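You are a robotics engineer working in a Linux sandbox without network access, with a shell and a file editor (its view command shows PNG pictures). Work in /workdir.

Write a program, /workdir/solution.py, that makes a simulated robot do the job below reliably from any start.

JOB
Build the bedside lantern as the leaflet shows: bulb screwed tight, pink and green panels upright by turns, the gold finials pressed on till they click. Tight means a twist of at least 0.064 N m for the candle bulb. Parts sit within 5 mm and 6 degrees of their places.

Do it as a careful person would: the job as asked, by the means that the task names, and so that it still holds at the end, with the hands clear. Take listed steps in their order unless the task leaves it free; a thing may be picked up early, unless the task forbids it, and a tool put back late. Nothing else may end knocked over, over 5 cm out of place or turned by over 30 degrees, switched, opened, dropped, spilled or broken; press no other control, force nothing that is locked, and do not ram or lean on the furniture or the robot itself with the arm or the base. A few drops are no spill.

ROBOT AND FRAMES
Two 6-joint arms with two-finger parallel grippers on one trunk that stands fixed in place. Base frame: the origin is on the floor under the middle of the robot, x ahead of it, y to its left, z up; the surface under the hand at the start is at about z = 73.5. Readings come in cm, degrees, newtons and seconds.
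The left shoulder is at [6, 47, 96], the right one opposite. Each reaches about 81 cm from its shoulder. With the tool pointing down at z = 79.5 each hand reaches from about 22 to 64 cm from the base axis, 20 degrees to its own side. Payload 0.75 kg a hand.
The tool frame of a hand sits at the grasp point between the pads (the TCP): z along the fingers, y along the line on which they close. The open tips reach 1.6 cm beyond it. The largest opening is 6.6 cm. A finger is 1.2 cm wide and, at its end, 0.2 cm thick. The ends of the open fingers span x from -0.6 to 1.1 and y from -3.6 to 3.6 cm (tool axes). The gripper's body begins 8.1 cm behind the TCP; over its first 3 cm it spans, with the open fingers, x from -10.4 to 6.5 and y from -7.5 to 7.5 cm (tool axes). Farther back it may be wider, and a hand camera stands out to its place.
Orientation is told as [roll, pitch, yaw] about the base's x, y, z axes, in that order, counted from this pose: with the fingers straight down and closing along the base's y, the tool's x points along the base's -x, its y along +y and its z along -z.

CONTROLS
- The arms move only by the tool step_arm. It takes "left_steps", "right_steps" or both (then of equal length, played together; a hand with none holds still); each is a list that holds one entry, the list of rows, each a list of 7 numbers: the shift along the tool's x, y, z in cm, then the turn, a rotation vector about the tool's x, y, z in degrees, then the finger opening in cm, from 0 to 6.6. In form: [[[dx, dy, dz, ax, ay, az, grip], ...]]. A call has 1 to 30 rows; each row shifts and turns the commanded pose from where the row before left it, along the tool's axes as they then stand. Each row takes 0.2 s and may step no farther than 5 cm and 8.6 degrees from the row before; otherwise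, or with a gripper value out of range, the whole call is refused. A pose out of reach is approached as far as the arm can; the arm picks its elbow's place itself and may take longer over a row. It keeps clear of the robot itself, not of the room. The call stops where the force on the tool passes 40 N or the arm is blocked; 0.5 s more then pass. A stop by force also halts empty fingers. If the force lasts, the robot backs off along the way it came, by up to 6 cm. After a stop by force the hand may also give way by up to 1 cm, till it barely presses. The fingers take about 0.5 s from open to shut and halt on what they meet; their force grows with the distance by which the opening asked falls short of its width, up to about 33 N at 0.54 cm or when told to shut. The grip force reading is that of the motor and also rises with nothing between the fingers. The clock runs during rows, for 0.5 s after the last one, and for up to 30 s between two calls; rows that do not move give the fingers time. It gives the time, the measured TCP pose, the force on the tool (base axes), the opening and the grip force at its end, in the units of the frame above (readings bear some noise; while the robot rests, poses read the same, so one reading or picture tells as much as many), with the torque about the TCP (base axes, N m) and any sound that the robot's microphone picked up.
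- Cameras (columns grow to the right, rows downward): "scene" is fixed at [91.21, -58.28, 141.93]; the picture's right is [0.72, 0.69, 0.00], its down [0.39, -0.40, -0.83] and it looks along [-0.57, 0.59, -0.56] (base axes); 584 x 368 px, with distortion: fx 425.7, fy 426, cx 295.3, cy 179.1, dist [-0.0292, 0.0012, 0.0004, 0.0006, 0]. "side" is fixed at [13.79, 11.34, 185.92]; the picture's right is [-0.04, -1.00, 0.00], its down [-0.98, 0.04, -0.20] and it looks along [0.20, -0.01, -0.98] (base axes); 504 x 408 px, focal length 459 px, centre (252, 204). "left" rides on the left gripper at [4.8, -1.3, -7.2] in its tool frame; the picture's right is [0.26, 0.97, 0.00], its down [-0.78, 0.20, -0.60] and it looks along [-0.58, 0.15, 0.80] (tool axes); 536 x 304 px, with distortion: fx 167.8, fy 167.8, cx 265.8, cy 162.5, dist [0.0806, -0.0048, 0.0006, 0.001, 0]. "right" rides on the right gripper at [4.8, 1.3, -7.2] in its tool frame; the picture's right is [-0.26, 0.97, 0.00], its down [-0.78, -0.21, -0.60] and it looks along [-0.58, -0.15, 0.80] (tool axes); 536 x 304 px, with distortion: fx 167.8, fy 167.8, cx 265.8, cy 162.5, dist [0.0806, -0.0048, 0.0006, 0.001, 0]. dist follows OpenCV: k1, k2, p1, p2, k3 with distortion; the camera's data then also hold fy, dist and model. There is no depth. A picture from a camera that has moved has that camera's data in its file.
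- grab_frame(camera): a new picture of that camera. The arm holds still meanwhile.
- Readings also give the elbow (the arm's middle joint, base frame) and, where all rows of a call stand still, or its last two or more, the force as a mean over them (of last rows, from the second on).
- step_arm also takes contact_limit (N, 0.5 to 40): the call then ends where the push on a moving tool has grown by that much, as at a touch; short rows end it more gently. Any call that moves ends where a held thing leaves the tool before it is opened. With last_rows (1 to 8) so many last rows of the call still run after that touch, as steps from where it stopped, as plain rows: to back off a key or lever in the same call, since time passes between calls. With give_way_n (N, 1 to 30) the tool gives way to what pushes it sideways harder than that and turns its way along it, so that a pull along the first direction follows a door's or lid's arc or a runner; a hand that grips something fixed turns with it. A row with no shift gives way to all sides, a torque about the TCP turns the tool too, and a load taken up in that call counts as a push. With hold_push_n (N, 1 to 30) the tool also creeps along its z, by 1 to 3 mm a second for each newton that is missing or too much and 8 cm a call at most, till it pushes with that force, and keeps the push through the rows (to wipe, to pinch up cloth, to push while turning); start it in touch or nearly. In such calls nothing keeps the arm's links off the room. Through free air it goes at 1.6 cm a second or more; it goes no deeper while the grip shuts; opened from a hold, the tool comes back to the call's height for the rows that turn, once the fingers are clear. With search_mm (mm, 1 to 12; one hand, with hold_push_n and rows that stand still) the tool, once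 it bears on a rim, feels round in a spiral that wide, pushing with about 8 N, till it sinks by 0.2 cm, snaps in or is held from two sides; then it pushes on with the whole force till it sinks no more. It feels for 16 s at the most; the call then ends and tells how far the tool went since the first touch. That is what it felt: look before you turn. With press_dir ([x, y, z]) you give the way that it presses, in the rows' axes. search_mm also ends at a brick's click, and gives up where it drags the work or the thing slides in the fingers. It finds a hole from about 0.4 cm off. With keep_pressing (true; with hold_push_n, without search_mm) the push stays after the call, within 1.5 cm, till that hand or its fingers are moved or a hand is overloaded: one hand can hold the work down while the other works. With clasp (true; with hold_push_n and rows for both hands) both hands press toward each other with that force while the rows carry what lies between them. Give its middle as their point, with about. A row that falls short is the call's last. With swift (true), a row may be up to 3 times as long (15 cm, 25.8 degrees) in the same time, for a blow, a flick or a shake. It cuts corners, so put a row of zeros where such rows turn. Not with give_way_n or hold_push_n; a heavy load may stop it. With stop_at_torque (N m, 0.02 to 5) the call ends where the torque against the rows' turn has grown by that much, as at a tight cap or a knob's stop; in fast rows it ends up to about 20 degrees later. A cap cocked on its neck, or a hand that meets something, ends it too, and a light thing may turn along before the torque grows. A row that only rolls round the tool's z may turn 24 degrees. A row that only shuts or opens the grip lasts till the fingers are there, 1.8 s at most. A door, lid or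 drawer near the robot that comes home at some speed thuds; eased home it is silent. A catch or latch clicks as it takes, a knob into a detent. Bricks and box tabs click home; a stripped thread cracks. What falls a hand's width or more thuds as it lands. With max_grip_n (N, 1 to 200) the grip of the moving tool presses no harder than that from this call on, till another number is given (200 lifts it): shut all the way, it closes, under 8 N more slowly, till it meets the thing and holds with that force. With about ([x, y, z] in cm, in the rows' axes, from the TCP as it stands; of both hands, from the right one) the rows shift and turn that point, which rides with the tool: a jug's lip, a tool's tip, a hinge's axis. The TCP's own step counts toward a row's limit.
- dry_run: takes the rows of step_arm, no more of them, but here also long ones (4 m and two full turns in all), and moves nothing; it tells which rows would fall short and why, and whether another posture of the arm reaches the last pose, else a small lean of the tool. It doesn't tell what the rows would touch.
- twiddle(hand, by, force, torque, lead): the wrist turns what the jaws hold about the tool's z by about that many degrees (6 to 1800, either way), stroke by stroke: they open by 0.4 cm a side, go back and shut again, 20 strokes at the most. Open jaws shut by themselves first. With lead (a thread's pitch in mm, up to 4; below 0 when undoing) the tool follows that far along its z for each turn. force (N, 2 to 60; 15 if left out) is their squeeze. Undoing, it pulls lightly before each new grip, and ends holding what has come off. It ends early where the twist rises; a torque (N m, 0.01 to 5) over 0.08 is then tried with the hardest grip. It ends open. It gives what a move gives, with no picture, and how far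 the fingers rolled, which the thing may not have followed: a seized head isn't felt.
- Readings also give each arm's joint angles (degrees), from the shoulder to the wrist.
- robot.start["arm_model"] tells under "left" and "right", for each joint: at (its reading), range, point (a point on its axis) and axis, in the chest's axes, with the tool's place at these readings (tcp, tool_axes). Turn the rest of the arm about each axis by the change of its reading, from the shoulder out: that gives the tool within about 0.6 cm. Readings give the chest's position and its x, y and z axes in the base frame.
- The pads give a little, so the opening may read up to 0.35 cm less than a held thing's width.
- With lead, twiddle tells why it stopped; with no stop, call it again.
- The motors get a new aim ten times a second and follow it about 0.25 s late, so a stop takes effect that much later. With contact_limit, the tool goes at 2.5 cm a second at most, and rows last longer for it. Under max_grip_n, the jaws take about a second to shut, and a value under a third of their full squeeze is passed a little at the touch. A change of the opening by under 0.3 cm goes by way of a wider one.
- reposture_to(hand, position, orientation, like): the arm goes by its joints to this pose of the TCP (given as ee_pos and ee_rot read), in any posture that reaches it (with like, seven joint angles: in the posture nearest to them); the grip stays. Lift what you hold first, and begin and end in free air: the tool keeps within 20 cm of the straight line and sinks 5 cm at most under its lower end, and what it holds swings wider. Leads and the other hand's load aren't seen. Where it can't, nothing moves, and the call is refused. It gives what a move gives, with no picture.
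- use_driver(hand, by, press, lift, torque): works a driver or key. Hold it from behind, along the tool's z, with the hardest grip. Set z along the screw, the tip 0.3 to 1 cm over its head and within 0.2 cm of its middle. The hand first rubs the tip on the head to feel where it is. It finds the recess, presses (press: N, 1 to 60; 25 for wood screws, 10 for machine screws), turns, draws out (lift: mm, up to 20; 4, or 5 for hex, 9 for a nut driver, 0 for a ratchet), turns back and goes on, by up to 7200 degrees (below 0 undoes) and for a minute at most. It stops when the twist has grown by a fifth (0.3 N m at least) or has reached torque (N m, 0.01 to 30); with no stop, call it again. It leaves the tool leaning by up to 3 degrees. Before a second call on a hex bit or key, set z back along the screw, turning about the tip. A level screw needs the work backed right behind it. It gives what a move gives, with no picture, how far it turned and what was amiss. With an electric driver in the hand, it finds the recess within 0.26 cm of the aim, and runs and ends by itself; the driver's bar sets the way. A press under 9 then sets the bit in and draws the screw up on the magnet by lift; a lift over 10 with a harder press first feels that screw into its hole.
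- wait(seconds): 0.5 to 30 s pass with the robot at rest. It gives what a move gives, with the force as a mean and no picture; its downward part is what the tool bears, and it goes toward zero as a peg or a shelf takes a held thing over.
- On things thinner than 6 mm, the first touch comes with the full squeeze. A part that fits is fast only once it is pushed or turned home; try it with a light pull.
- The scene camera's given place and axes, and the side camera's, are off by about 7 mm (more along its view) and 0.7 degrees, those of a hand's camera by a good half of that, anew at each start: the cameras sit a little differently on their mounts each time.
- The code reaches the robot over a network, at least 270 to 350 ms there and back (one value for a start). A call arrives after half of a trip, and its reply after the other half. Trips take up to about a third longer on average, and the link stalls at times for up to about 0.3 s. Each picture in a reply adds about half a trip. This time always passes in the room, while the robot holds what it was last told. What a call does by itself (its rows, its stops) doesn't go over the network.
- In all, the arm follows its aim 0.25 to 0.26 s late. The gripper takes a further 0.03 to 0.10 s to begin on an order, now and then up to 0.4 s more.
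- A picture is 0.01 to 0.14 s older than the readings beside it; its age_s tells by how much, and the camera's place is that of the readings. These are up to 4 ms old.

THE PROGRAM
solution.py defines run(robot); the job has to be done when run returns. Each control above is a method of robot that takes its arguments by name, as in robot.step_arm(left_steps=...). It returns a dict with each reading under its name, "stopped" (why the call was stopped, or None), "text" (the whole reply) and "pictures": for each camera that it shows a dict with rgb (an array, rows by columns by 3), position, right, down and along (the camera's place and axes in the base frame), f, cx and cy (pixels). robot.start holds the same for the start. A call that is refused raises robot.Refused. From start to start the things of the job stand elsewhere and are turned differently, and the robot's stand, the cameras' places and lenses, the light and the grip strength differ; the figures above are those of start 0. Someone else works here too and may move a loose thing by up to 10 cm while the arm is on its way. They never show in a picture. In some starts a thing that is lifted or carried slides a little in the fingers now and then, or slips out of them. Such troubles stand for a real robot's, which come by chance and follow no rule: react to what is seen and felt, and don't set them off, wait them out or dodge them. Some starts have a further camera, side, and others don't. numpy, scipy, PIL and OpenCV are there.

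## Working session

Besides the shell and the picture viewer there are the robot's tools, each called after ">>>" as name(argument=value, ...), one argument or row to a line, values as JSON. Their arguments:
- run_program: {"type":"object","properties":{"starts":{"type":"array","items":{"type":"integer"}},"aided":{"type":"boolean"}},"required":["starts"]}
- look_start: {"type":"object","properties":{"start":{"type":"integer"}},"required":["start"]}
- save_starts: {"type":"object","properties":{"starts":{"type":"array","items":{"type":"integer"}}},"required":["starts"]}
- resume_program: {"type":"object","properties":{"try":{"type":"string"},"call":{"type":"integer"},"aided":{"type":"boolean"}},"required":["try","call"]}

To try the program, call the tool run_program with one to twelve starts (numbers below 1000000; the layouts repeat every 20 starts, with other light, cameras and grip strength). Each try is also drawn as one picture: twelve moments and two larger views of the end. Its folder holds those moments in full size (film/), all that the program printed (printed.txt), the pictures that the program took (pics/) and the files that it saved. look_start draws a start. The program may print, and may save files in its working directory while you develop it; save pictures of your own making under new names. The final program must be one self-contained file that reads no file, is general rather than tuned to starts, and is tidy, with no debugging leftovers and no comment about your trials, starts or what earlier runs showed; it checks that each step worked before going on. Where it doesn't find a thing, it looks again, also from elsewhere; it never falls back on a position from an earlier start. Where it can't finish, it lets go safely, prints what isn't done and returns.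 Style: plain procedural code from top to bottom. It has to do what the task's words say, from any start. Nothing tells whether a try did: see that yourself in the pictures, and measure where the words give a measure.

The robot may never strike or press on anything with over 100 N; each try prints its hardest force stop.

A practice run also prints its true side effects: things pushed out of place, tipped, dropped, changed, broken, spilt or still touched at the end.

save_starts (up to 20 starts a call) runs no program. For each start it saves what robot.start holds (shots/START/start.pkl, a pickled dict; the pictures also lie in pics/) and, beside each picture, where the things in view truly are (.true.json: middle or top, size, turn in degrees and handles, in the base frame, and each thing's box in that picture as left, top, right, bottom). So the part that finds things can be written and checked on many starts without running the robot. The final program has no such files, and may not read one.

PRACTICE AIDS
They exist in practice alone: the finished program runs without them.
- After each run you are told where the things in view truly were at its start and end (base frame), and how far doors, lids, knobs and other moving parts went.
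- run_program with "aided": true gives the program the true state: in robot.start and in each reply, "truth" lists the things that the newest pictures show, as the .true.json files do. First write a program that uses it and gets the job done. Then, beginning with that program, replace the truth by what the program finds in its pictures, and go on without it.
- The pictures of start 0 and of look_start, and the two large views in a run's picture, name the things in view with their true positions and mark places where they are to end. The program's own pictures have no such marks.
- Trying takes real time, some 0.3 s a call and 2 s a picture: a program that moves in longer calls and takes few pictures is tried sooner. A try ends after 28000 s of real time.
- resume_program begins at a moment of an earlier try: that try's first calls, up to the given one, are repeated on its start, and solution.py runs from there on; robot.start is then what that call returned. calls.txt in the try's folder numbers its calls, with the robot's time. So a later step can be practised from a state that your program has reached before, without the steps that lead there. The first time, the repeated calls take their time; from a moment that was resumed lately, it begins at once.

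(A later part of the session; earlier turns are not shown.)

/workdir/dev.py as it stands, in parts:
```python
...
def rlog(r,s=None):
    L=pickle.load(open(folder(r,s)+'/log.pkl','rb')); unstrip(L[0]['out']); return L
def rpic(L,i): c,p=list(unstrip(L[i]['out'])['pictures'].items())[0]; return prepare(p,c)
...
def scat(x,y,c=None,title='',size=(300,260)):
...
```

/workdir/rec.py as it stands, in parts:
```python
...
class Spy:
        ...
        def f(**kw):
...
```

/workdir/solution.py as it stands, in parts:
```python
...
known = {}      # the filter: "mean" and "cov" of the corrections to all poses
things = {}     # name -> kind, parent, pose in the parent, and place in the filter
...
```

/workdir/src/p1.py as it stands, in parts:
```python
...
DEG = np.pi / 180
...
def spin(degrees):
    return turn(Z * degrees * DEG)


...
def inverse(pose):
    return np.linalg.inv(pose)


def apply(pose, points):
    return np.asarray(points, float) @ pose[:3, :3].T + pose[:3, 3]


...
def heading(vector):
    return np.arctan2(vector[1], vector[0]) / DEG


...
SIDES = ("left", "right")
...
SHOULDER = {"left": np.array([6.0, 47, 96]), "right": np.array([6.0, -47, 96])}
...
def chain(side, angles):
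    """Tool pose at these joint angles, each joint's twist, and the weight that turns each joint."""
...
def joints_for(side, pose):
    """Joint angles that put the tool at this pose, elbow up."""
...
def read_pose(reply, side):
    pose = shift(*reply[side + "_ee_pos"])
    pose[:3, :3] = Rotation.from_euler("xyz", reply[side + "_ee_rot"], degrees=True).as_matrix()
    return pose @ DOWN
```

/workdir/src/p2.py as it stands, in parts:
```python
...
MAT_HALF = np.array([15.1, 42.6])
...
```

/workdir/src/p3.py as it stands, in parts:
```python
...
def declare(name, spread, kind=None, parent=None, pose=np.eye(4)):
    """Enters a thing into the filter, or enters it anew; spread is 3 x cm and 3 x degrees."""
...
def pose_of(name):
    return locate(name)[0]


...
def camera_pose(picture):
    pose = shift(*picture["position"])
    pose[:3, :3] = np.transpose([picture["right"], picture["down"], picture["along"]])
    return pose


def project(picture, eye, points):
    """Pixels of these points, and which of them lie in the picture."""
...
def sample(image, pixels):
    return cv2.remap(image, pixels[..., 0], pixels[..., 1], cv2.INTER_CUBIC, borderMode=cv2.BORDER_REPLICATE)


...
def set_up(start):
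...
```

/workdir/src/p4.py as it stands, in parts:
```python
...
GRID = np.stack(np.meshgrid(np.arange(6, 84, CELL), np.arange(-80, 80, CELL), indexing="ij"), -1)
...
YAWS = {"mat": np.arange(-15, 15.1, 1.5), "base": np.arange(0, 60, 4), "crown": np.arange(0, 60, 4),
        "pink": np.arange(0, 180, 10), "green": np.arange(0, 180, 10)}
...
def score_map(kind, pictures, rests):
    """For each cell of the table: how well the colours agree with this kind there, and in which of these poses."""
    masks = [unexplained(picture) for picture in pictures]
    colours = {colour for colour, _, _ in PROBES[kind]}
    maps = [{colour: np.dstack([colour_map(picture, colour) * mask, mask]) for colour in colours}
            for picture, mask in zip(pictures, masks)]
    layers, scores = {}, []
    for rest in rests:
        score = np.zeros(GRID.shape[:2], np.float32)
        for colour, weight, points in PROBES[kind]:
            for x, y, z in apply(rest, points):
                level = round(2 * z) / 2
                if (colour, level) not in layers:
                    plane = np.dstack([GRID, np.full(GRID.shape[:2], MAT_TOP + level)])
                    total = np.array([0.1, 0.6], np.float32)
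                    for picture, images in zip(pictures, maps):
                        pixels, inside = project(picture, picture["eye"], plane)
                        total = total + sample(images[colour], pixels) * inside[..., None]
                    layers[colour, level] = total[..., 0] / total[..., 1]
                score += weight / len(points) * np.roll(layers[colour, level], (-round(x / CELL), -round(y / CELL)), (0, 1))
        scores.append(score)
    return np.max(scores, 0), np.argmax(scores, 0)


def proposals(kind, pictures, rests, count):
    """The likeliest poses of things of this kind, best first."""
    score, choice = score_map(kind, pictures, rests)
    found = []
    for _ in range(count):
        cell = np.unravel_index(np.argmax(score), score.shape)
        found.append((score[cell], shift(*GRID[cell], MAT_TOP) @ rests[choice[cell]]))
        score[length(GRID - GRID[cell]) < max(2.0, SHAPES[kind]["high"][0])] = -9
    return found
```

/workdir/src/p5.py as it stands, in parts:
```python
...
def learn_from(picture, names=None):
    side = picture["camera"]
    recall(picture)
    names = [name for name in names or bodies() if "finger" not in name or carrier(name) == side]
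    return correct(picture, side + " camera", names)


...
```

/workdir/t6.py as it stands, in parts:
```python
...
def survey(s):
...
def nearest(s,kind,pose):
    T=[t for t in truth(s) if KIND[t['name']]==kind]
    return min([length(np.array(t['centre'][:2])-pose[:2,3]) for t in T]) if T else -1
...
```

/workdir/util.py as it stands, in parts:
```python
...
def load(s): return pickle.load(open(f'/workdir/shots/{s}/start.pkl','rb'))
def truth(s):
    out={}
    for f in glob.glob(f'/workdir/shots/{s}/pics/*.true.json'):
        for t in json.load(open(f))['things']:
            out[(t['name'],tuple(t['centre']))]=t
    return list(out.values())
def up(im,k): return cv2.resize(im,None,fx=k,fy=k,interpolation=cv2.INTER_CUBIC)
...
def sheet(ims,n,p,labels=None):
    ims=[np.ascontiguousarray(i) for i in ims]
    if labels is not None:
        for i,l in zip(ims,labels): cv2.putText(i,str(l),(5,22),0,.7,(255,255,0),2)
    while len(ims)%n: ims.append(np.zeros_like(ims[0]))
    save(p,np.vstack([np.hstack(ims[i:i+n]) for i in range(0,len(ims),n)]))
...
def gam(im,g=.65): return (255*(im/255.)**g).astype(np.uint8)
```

```bash
cd /workdir && python - <<'E'
s=open('src/p4.py').read()
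s=s.replace('''                        total = total + sample(images[colour], pixels) * inside[..., None]
''','''                        total = total + np.clip(sample(images[colour], pixels), 0, 1) * inside[..., None]
''')
s=s.replace('''    score, choice = score_map(kind, pictures, rests)
''','''    score, choice = score_map(kind, pictures, rests)
    if "mat" in things:
        on_mat = (GRID - pose_of("mat")[:2, 3]) @ pose_of("mat")[:2, :2]
        score[(abs(on_mat) > MAT_HALF + [10, 22]).any(2)] = -9
''')
s+='''def fit(name, pictures):
    """Fits a thing to the pictures; gives how much of its outline is due in them, and the share that is met."""
    for picture in pictures:
        learn_from(picture, [name])
    settled = known["mean"].copy(), known["cov"].copy()
    due, share = np.transpose([learn_from(picture, [name]).get(name, (0, 0)) for picture in pictures])
    known["mean"], known["cov"] = settled
    return due.sum(), due @ share / (due.sum() + 5)


'''
open('src/p4.py','w').write(s)
E
cat > t7.py <<'E'
from t6 import *
import copy
for s in map(int,sys.argv[1:]):
    P=survey(s); print('start',s)
    for kind,n in (('base',1),('crown',1),('post',6),('green',3),('pink',3),('bulb',1),('ring',1),('finial',6)):
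        t=time.time(); out=[]; k=0
        for rnd in range(3):
          for sc,T in proposals(kind,P,[spin(a) for a in YAWS.get(kind,[0])],n-k+2):
            saved=known['mean'].copy(),known['cov'].copy()
            name=f'{kind} {k}'
            declare(name,[.4,.4,0,0,0,4 if kind in YAWS else 0],kind,None,T)
            due,share=fit(name,P); T=pose_of(name)
            ok=share>.55
            out.append('%s%.2f/%.0f/%.2f(%s)'%('+' if ok else '-',sc,due,share,'%.1f'%nearest(s,kind,T) if kind not in('bulb','ring','finial') else '%.0f,%.0f'%tuple(T[:2,3])))
            if ok: k+=1
            else: del things[name]; known['mean'],known['cov']=saved
            if k==n: break
          if k==n: break
        print('  ',kind,'%.1fs'%(time.time()-t),' '.join(out))
E
python t7.py 0 8 9
```

```text
start 0
   base 0.4s +1.22/576/0.92(0.3)
   crown 0.3s +0.84/1130/0.97(0.3)
   post 2.6s +0.77/158/0.79(0.2) +0.75/153/0.79(0.2) +0.74/148/0.79(0.2) +0.73/131/0.76(0.2) +0.73/138/0.74(0.2) -0.65/92/0.25(9.8) -0.63/51/0.44(9.7) -0.63/114/0.48(5.5) -0.69/105/0.48(4.8) -0.67/89/0.30(10.0) -0.66/88/0.41(4.6) -0.69/105/0.48(4.8) -0.67/89/0.31(10.0) -0.66/88/0.41(4.6)
   green 2.5s +0.61/77/0.73(0.1) +0.56/94/0.82(0.0) -0.39/24/0.24(30.1) -0.38/36/0.23(3.7) -0.36/84/0.19(2.7) -0.38/24/0.24(30.1) -0.33/72/0.16(26.5) -0.33/24/0.02(54.4) -0.38/24/0.24(30.1) -0.33/72/0.16(26.5) -0.33/24/0.02(54.4)
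   pink 2.8s +0.95/62/0.70(0.2) +0.92/112/0.90(0.1) -0.87/70/0.00(90.7) -0.79/125/0.04(90.6) -0.73/76/0.00(87.5) -0.87/70/0.00(90.7) -0.80/125/0.04(90.6) -0.72/76/0.00(87.5) -0.87/70/0.00(90.7) -0.80/125/0.04(90.6) -0.72/76/0.00(87.5)
   bulb 0.4s +0.71/118/0.72(52,4)
   ring 0.3s +0.42/41/0.72(58,5)
   finial 2.0s +0.75/39/0.88(49,-29) +0.72/22/0.81(38,-26) -0.67/5/0.50(38,-34) +0.58/14/0.73(32,-26) +0.54/10/0.66(27,-41) -0.44/0/0.00(42,-37) -0.22/2/0.24(42,-35) +0.14/44/0.71(40,24) -0.67/5/0.49(38,-34) -0.44/0/0.00(42,-37) -0.22/2/0.24(42,-35) -0.67/5/0.49(38,-34) -0.44/0/0.00(42,-37) -0.22/2/0.24(42,-35)
start 8
   base 0.4s +1.23/624/0.92(0.2)
   crown 0.4s +0.83/1075/0.94(0.1)
   post 1.2s +0.76/158/0.77(0.1) +0.75/94/0.83(0.1) +0.74/161/0.74(0.1) +0.74/105/0.66(0.4) +0.73/165/0.84(0.1) -0.66/168/0.41(5.6) +0.66/84/0.75(0.2)
   green 0.8s +0.63/87/0.68(0.1) +0.55/73/0.84(0.1) +0.51/58/0.57(0.2)
   pink 0.9s +1.02/210/0.90(0.1) -0.96/162/0.04(91.1) +0.96/74/0.77(0.2) +0.76/48/0.68(0.2)
   bulb 0.4s +0.56/123/0.79(55,-19)
   ring 1.3s -0.21/6/0.28(36,51) -0.20/6/0.29(34,51) -0.19/19/0.15(29,51) -0.21/6/0.28(36,51) -0.20/6/0.29(34,51) -0.19/19/0.15(29,51) -0.21/6/0.28(36,51) -0.20/6/0.29(34,51) -0.19/19/0.15(29,51)
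   finial 2.3s +0.80/67/0.91(45,-42) +0.75/57/0.91(52,-41) +0.69/24/0.82(36,-40) +0.67/18/0.78(36,-45) -0.53/0/0.00(45,-54) -0.53/0/0.00(53,-52) -0.28/61/0.50(63,-9) -0.15/0/0.00(52,-50) -0.54/0/0.00(46,-54) -0.52/0/0.00(53,-52) -0.28/61/0.50(63,-9) -0.15/0/0.00(52,-50) -0.54/0/0.00(46,-54) -0.52/0/0.00(53,-52) -0.28/61/0.50(63,-9) -0.15/0/0.00(52,-50)
start 9
   base 0.4s +1.26/596/0.91(0.5)
   crown 0.4s +0.86/1026/0.95(0.2)
   post 1.2s +0.74/130/0.79(0.6) +0.74/136/0.77(0.4) +0.73/133/0.75(0.5) +0.72/146/0.72(0.4) -0.67/39/0.37(13.3) +0.66/98/0.70(0.5) +0.65/77/0.76(0.4)
   green 0.8s +0.66/62/0.86(0.6) +0.61/96/0.69(0.5) +0.40/93/0.56(0.6)
   pink 0.9s +1.01/83/0.86(0.5) +0.87/42/0.58(0.5) +0.86/81/0.72(0.5)
   bulb 0.4s +0.80/82/0.76(49,-11)
   ring 1.4s -0.33/28/0.12(50,-10) -0.23/0/0.00(26,41) -0.21/10/0.27(20,-18) -0.33/28/0.12(50,-10) -0.23/0/0.00(26,41) -0.21/10/0.27(20,-18) -0.33/28/0.12(50,-10) -0.23/0/0.00(26,41) -0.21/10/0.27(20,-18)
   finial 1.0s +0.79/61/0.92(41,-38) +0.71/36/0.87(26,-40) +0.56/29/0.74(30,-41) +0.52/20/0.68(26,-45) +0.52/33/0.87(37,-43) -0.30/0/0.00(23,-51) +0.14/31/0.69(42,11)
```

```bash
cd /workdir && ls runs/005_start0 runs/005_start0/film && cat > t8.py <<'E'
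from dev import *
ims=[]
for s in (0,3,7,9,12,16):
    S=load(s); p=S['pictures']['scene']; eye=camera_pose(p)
    for side in SIDES:
        T=read_pose(S,side); u,ok=project(p,eye,apply(T,[[0,0,-8]]))
        if not ok[0]: continue
        k=4; im=gam(up(p['rgb'],k),.45).copy()
        def line(a,b,c):
            q=project(p,eye,apply(T,[a,b]))[0]*k+k/2; cv2.line(im,tuple(q[0].astype(int)),tuple(q[1].astype(int)),c,1,cv2.LINE_AA)
        C=np.array(list(itertools.product((-10.4,6.5),(-7.5,7.5),(-11.1,-8.1))))
        for i in range(8):
            for j in range(i):
                if (C[i]!=C[j]).sum()==1: line(C[i],C[j],(0,255,0))
        line([0,0,0],[3,0,0],(255,0,0)); line([0,0,0],[0,0,-20],(0,0,255))
        im=cv2.copyMakeBorder(im,300,300,300,300,0); x,y=(u[0]*k+300).astype(int)
        ims.append(im[y-220:y+220,x-220:x+220])
sheet(ims[:8],4,'v/a.png')
E
python t8.py
```

```text
runs/005_start0:
calls.txt
end.pkl
film
film.png
log.pkl
notes.txt
pics
printed.txt
solution.py

runs/005_start0/film:
00_0s.png
01_11s.png
02_25s.png
03_42s.png
04_52s.png
05_63s.png
06_78s.png
07_91s.png
08_102s.png
09_120s.png
10_135s.png
11_148s.png
```

View /workdir/v/a.png

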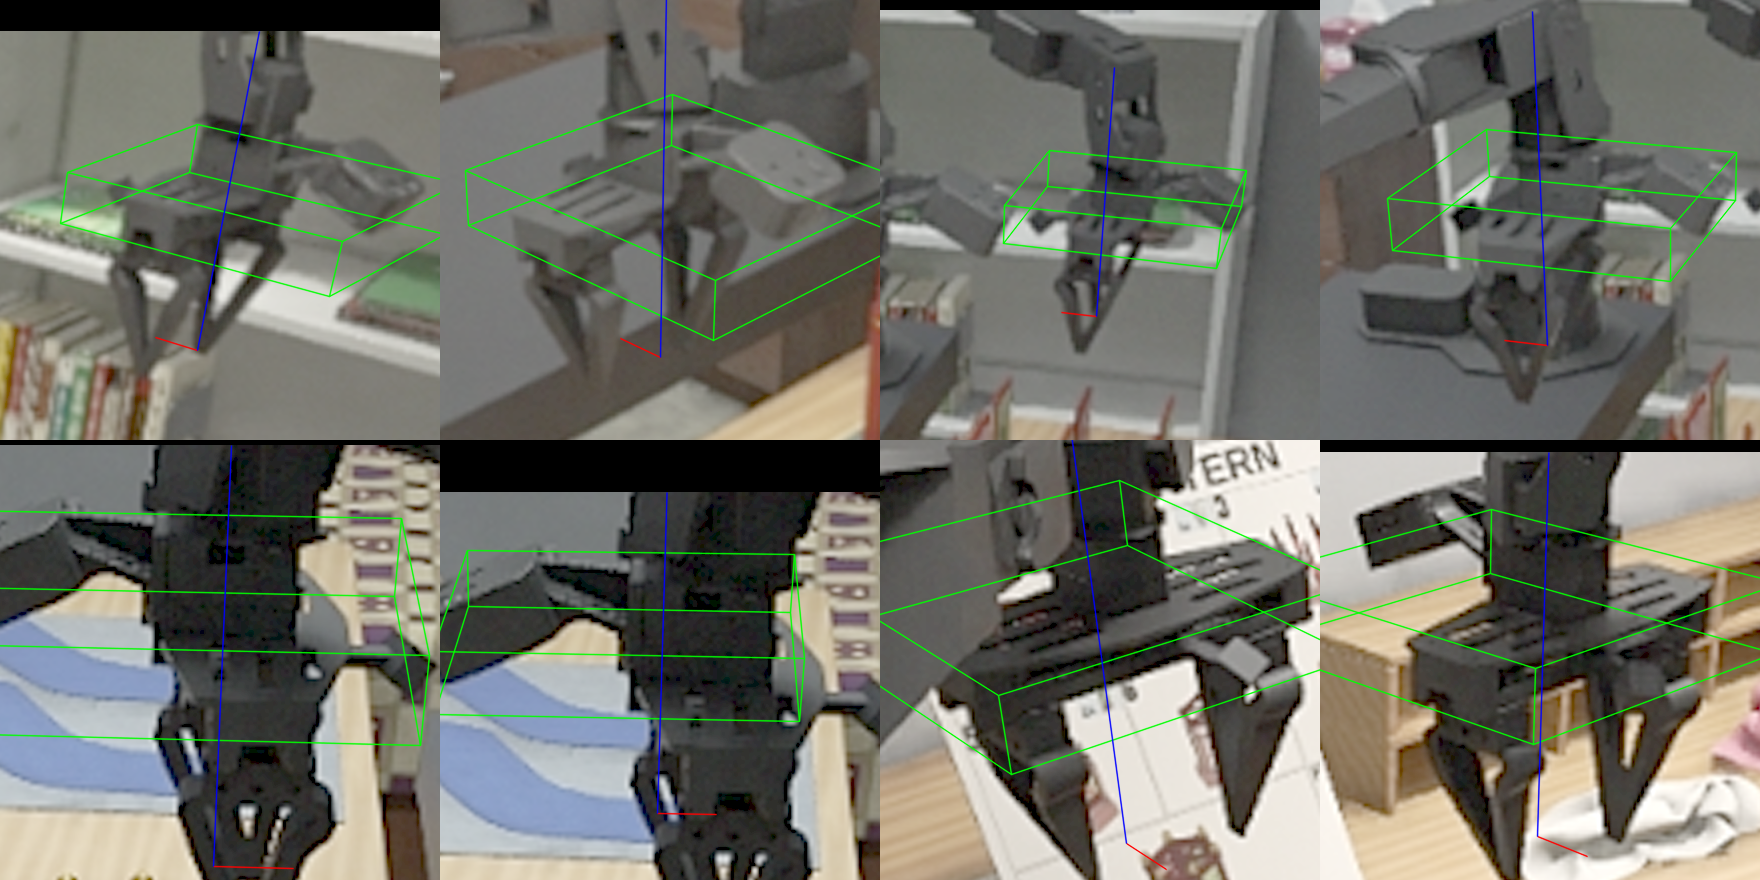

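```bash
cd /workdir && cat > t9.py <<'E'
from dev import *
D=[]
for s in (0,7,8,9,10,16):
    L=rlog(5,s); set_up(L[0]['out'])
    for i,l in enumerate(L[:-1]):
        if l['name']=='step_arm' and L[i+1]['name']=='grab_frame':
            side='left' if 'left_steps' in l['kw'] else 'right'; o=l['out']
            p=rpic(L,i+1)
            if p['camera']!=side: continue
            qc=joints_for(side,l['arms'][side]['command']); q=joints_for(side,read_pose(o,side))
            qp=joints_for(side,camera_pose(p)@inverse(things[side+' camera']['pose']))
            T,J,load=chain(side,q); F=np.array(o[side+'_contact_force']); M=np.array(o[side+'_moment'])
            tau=J[:3].T@F/100+J[3:].T@(M+np.cross(T[:3,3]/100,F))
            D.append([(qp-qc)/DEG,tau,load,l['arms'][side]['way'],q/DEG,(qp-l['arms'][side]['aim'])/DEG,(q-qp)/DEG])
D=np.array(D); ims=[]
for j in range(6):
    A=np.c_[D[:,1,j],D[:,2,j],np.ones(len(D))]; x=np.linalg.lstsq(A,D[:,0,j],rcond=None)[0]
    print(j,x,'K',57.3/x[0],'res',(A@x-D[:,0,j]).std(), 'reply-pic',D[:,6,j].std(),'miss',D[:,5,j].std())
    ims.append(scat(D[:,1,j],D[:,0,j]-x[1]*D[:,2,j],D[:,3,j],str(j)))
sheet(ims,3,'v/a.png')
E
python t9.py
```

```text
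0 [0.14 0.   0.02] K 405.91533294531763 res 0.15723601209983623 reply-pic 0.05735265570615479 miss 0.11465037879974875
1 [-0.54  0.37  1.01] K -105.78344577987777 res 0.7841643394222569 reply-pic 0.22637997730508636 miss 0.37610192543280985
2 [ 0.18  3.39 -0.66] K 317.0200804632947 res 0.6622104930011186 reply-pic 0.4019311097862439 miss 0.6809566780990286
3 [ 0.32 19.82 -0.05] K 177.97688611812387 res 0.1723948355660854 reply-pic 0.07616159651371525 miss 0.14540209929331926
4 [-0.09  1.83 -0.05] K -655.1134336029801 res 0.4176884239332818 reply-pic 0.23785998387444132 miss 0.415687999902176
5 [ 3.4   0.   -0.02] K 16.845844958179722 res 0.22850595770312984 reply-pic 0.08157054143821889 miss 0.1966464828537063
```

View /workdir/v/a.png

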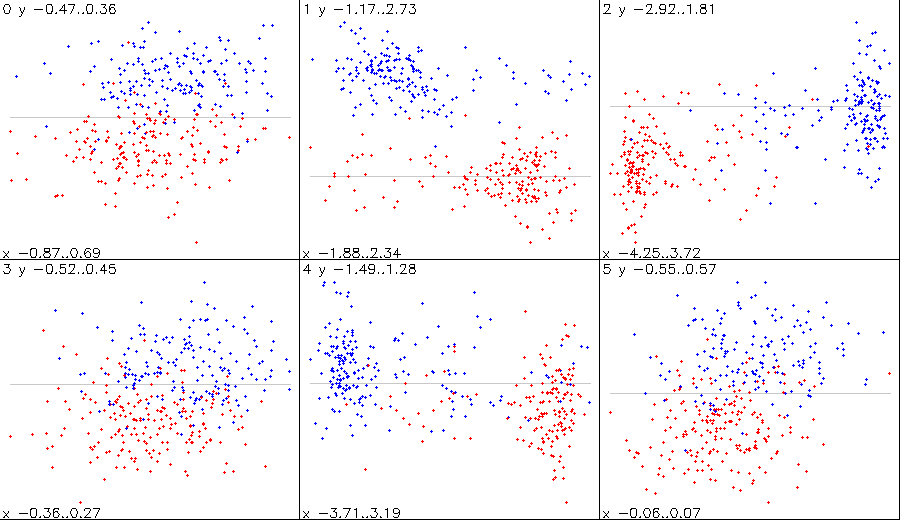

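```bash
cd /workdir && cat > t9.py <<'E'
from dev import *
for s in (0,7,8,9,10,16):
  L=rlog(5,s); set_up(L[0]['out'])
  for side in SIDES:
    D=[];C=[]
    for i,l in enumerate(L[:-1]):
        if l['name']=='step_arm' and L[i+1]['name']=='grab_frame' and side+'_steps' in l['kw']:
            p=list(L[i+1]['out']['pictures'].items())[0]
            if p[0]!=side: continue
            p=p[1];o=l['out']
            qc=joints_for(side,l['arms'][side]['command'])
            qp=joints_for(side,camera_pose(p)@inverse(things[side+' camera']['pose']))
            qj=np.delete(o[side+'_joint angles'],2)*DEG
            D.append([(qp-qc)/DEG,l['arms'][side]['way'],qp/DEG,(qj-qc)/DEG])
    D=np.array(D)[6:]; R=np.zeros((len(D),6)); R2=R.copy()
    for j in range(6):
        for w in (-1,1):
            m=D[:,1,j]==w; R[m,j]=D[m,0,j]-np.median(D[m,0,j]); R2[m,j]=D[m,3,j]-np.median(D[m,3,j])
    T,J,_=chain(side,D[0,2]*DEG); f=apply(T,[0,0,12]); Jp=J[:3]+np.cross(J[3:].T,f).T
    E=(R*DEG)@Jp.T@spin(heading(f-SHOULDER[side]))[:3,:3]*10
    print(s,side[0],'elb %.0f'%D[:,2,2].mean(),R.std(0),R2.std(0),'foot mm rad/tan/z',E.std(0))
E
python t9.py
```

```text
0 l elb 59 [0.08 0.2  0.33 0.14 0.24 0.1 ] [0.08 0.22 0.35 0.14 0.27 0.1 ] foot mm rad/tan/z [1.11 0.69 0.87]
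0 r elb 52 [0.07 0.19 0.46 0.14 0.26 0.19] [0.08 0.16 0.42 0.16 0.27 0.18] foot mm rad/tan/z [1.64 0.73 1.81]
7 l elb 45 [0.06 0.32 0.57 0.11 0.34 0.16] [0.06 0.33 0.59 0.11 0.33 0.17] foot mm rad/tan/z [1.18 0.52 0.94]
7 r elb 52 [0.07 0.24 0.4  0.09 0.28 0.12] [0.08 0.23 0.38 0.1  0.26 0.12] foot mm rad/tan/z [0.76 0.79 1.74]
8 l elb 47 [0.08 0.28 0.49 0.11 0.3  0.11] [0.08 0.3  0.47 0.11 0.32 0.11] foot mm rad/tan/z [0.81 0.71 1.35]
8 r elb 51 [0.07 0.2  0.34 0.1  0.22 0.12] [0.08 0.21 0.33 0.11 0.21 0.12] foot mm rad/tan/z [0.8  0.53 0.56]
9 l elb 45 [0.1  0.38 0.76 0.11 0.4  0.13] [0.1  0.4  0.77 0.11 0.4  0.15] foot mm rad/tan/z [1.91 0.78 1.45]
9 r elb 53 [0.09 0.17 0.29 0.12 0.22 0.18] [0.1  0.17 0.29 0.12 0.24 0.18] foot mm rad/tan/z [0.74 0.68 1.01]
10 l elb 53 [0.1  0.32 0.63 0.08 0.35 0.14] [0.12 0.31 0.63 0.09 0.33 0.15] foot mm rad/tan/z [1.37 0.85 1.81]
10 r elb 53 [0.13 0.19 0.38 0.11 0.3  0.17] [0.12 0.2  0.38 0.12 0.29 0.18] foot mm rad/tan/z [1.11 1.16 2.33]
16 l elb 66 [0.06 0.15 0.25 0.1  0.21 0.13] [0.06 0.14 0.2  0.1  0.19 0.14] foot mm rad/tan/z [0.83 0.49 0.84]
16 r elb 54 [0.06 0.2  0.27 0.14 0.2  0.12] [0.06 0.2  0.28 0.14 0.2  0.13] foot mm rad/tan/z [0.69 0.76 1.44]
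```

```bash
cd /workdir && cat > t9.py <<'E'
from dev import *
A=[]
for s in (0,7,8,9,10,16):
  L=rlog(5,s); set_up(L[0]['out'])
  for side in SIDES:
    D=[];C=[]
    for i,l in enumerate(L[:-1]):
        if l['name']=='step_arm' and L[i+1]['name']=='grab_frame' and side+'_steps' in l['kw']:
            p=list(L[i+1]['out']['pictures'].items())[0]
            if p[0]!=side: continue
            p=p[1];o=l['out']
            qc=joints_for(side,l['arms'][side]['command'])
            qp=joints_for(side,camera_pose(p)@inverse(things[side+' camera']['pose']))
            D.append([(qp-qc)/DEG,l['arms'][side]['way'],qc/DEG,np.full(6,len(l['kw'][side+'_steps'][0]))])
    D=np.array(D)[6:]
    for j in range(6):
        for w in (-1,1):
            m=D[:,1,j]==w; D[m,0,j]-=np.median(D[m,0,j])
    for a,b in zip(D,D[1:]): A.append([a[0],b[0],a[1],b[1],b[2]-a[2],b[3]])
A=np.array(A); ims=[]
for j in range(6):
    same=A[:,2,j]==A[:,3,j]; d=abs(A[:,4,j])
    print(j,'corr',np.corrcoef(A[:,0,j],A[:,1,j])[0,1].round(2),[(n,A[A[:,5,j]==n,1,j].std().round(2)) for n in (1,2,3)], 'de same-way by rows',[(A[m,1,j]-A[m,0,j]).std().round(2) for n in (1,2,3) for m in [same&(A[:,5,j]==n)]])
    ims.append(scat(np.clip(A[:,4,j],-3,3),A[:,1,j],A[:,3,j],str(j),(400,300)))
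sheet(ims,3,'v/a.png')
E
python t9.py
```

```text
0 corr 0.2 [(1, np.float64(0.08)), (2, np.float64(0.09)), (3, np.float64(0.07))] de same-way by rows [np.float64(0.08), np.float64(0.1), np.float64(0.11)]
1 corr 0.39 [(1, np.float64(0.26)), (2, np.float64(0.19)), (3, np.float64(0.27))] de same-way by rows [np.float64(0.24), np.float64(0.23), np.float64(0.28)]
2 corr 0.29 [(1, np.float64(0.45)), (2, np.float64(0.42)), (3, np.float64(0.55))] de same-way by rows [np.float64(0.42), np.float64(0.44), np.float64(0.59)]
3 corr 0.05 [(1, np.float64(0.11)), (2, np.float64(0.11)), (3, np.float64(0.12))] de same-way by rows [np.float64(0.14), np.float64(0.15), np.float64(0.15)]
4 corr 0.14 [(1, np.float64(0.28)), (2, np.float64(0.27)), (3, np.float64(0.31))] de same-way by rows [np.float64(0.36), np.float64(0.32), np.float64(0.41)]
5 corr 0.15 [(1, np.float64(0.14)), (2, np.float64(0.15)), (3, np.float64(0.16))] de same-way by rows [np.float64(0.2), np.float64(0.21), np.float64(0.19)]
```

View /workdir/v/a.png

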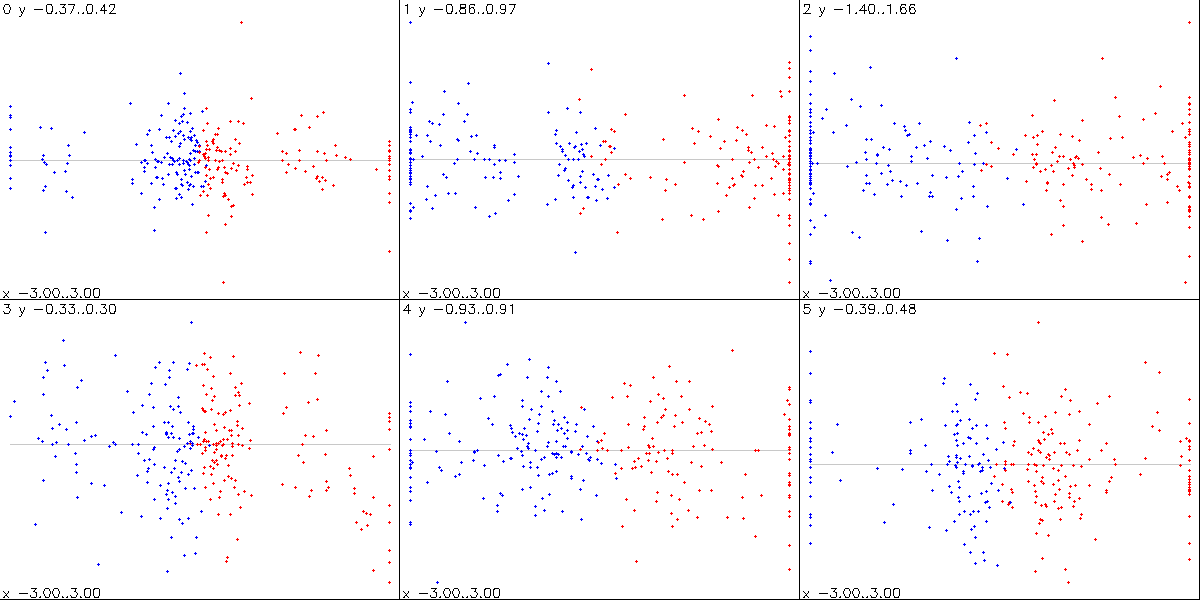

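```bash
cd /workdir
python - <<'E'
import sys; sys.path.insert(0,'/workdir')
from util import *
print({(t['name'],t['tilt']) for s in range(20) for t in truth(s)})
for s in range(20):
    T=truth(s); b=[t for t in T if 'base' in t['name']][0]; c=[t for t in T if 'crown' in t['name']][0]; print(s,b['centre'][:2],b['yaw'],c['centre'][:2],c['yaw'],[t['foot_top_z'][0] for t in T if 'finial' in t['name']])
E
cat runs/005_start0/calls.txt | head -12; cat runs/005_start0/notes.txt | head -5
```

```text
{('gold finial', 0), ('plum blossom panel', 0), ('lantern base', 0), ('lantern crown', 0), ('bamboo panel', 0), ('lantern post', 0)}
0 [39.0, 9.4] -89.0 [40.0, -14.7] 7.0 [74.4, 74.4]
1 [38.7, 5.2] -90.0 [37.8, -17.3] -90.0 [74.4, 74.4]
2 [37.5, 5.0] -90.0 [36.5, -17.5] -90.0 [74.4, 74.4]
3 [37.5, 0.0] -90.0 [36.5, -22.5] -90.0 [74.4, 74.4]
4 [37.5, 0.0] -90.0 [36.5, -22.5] -90.0 [74.4, 74.4]
5 [37.5, 0.0] -90.0 [44.1, -22.7] -92.0 [74.4, 74.4]
6 [39.2, 0.8] -90.0 [38.1, -21.7] -90.0 [74.4, 74.4]
7 [37.9, -0.7] -91.0 [36.6, -23.2] -91.0 [74.4, 74.4]
8 [48.9, -4.9] -4.0 [42.9, -26.9] -90.0 [74.4, 74.4]
9 [32.9, -3.8] -92.0 [31.1, -26.3] -92.0 [74.4, 74.4]
10 [37.5, 10.0] -90.0 [36.5, -12.5] -90.0 [74.4, 74.4]
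11 [32.5, 0.0] -90.0 [31.5, -22.5] -90.0 [74.4, 74.4]
12 [38.0, 5.3] -90.0 [45.1, -18.6] 5.0 [74.4, 74.4]
13 [28.8, 3.0] -91.0 [27.5, -19.4] -91.0 [74.4, 74.4]
14 [42.9, 5.7] -91.0 [41.6, -16.8] -91.0 [74.4, 74.4]
15 [37.5, 0.0] -90.0 [36.5, -22.5] -90.0 [74.4, 74.4]
16 [38.0, 11.4] -91.0 [36.8, -11.1] -91.0 [74.4, 74.4]
17 [38.9, 7.0] -89.0 [38.1, -15.5] -89.0 [74.4, 74.4]
18 [39.6, -0.1] 84.0 [36.5, -22.5] -90.0 [74.4, 74.4]
19 [32.8, 3.0] -88.0 [32.6, -19.5] -88.0 [74.4, 74.4]
1 1.2 s reposture_to
2 3.9 s step_arm
3 4.9 s reposture_to
4 10.4 s step_arm
5 10.8 s grab_frame
6 11.3 s grab_frame
7 14.6 s step_arm
8 14.9 s grab_frame
9 17.4 s step_arm
10 17.7 s grab_frame
11 21.7 s step_arm
12 22.0 s grab_frame
[8 15s] left {'left finger-': (np.float64(15.25), np.float64(1.0)), 'left finger+': (np.float64(16.0), np.float64(1.0)), 'mat': (np.float64(83.7615035749069), np.float64(0.9639476702983676))}
[10 17s] left {'left finger-': (np.float64(16.0), np.float64(0.9375)), 'left finger+': (np.float64(15.25), np.float64(1.0)), 'mat': (np.float64(103.84626057939995), np.float64(0.9753641065187354))}
[12 22s] left {'left finger-': (np.float64(16.0), np.float64(0.8125)), 'left finger+': (np.float64(15.25), np.float64(1.0)), 'mat': (np.float64(116.90643516136687), np.float64(0.9799084674994757))}
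[14 25s] left {'left finger-': (np.float64(15.25), np.float64(1.0)), 'left finger+': (np.float64(16.0), np.float64(1.0)), 'mat': (np.float64(79.22561241620951), np.float64(0.9927995402549464))}
[16 28s] left [-0.09 -0.51  0.13 -0.25 -0.16 -0.03] [ 1. -1.  1. -1. -1. -1.] [-0.09 -0.03 -0.37]
```

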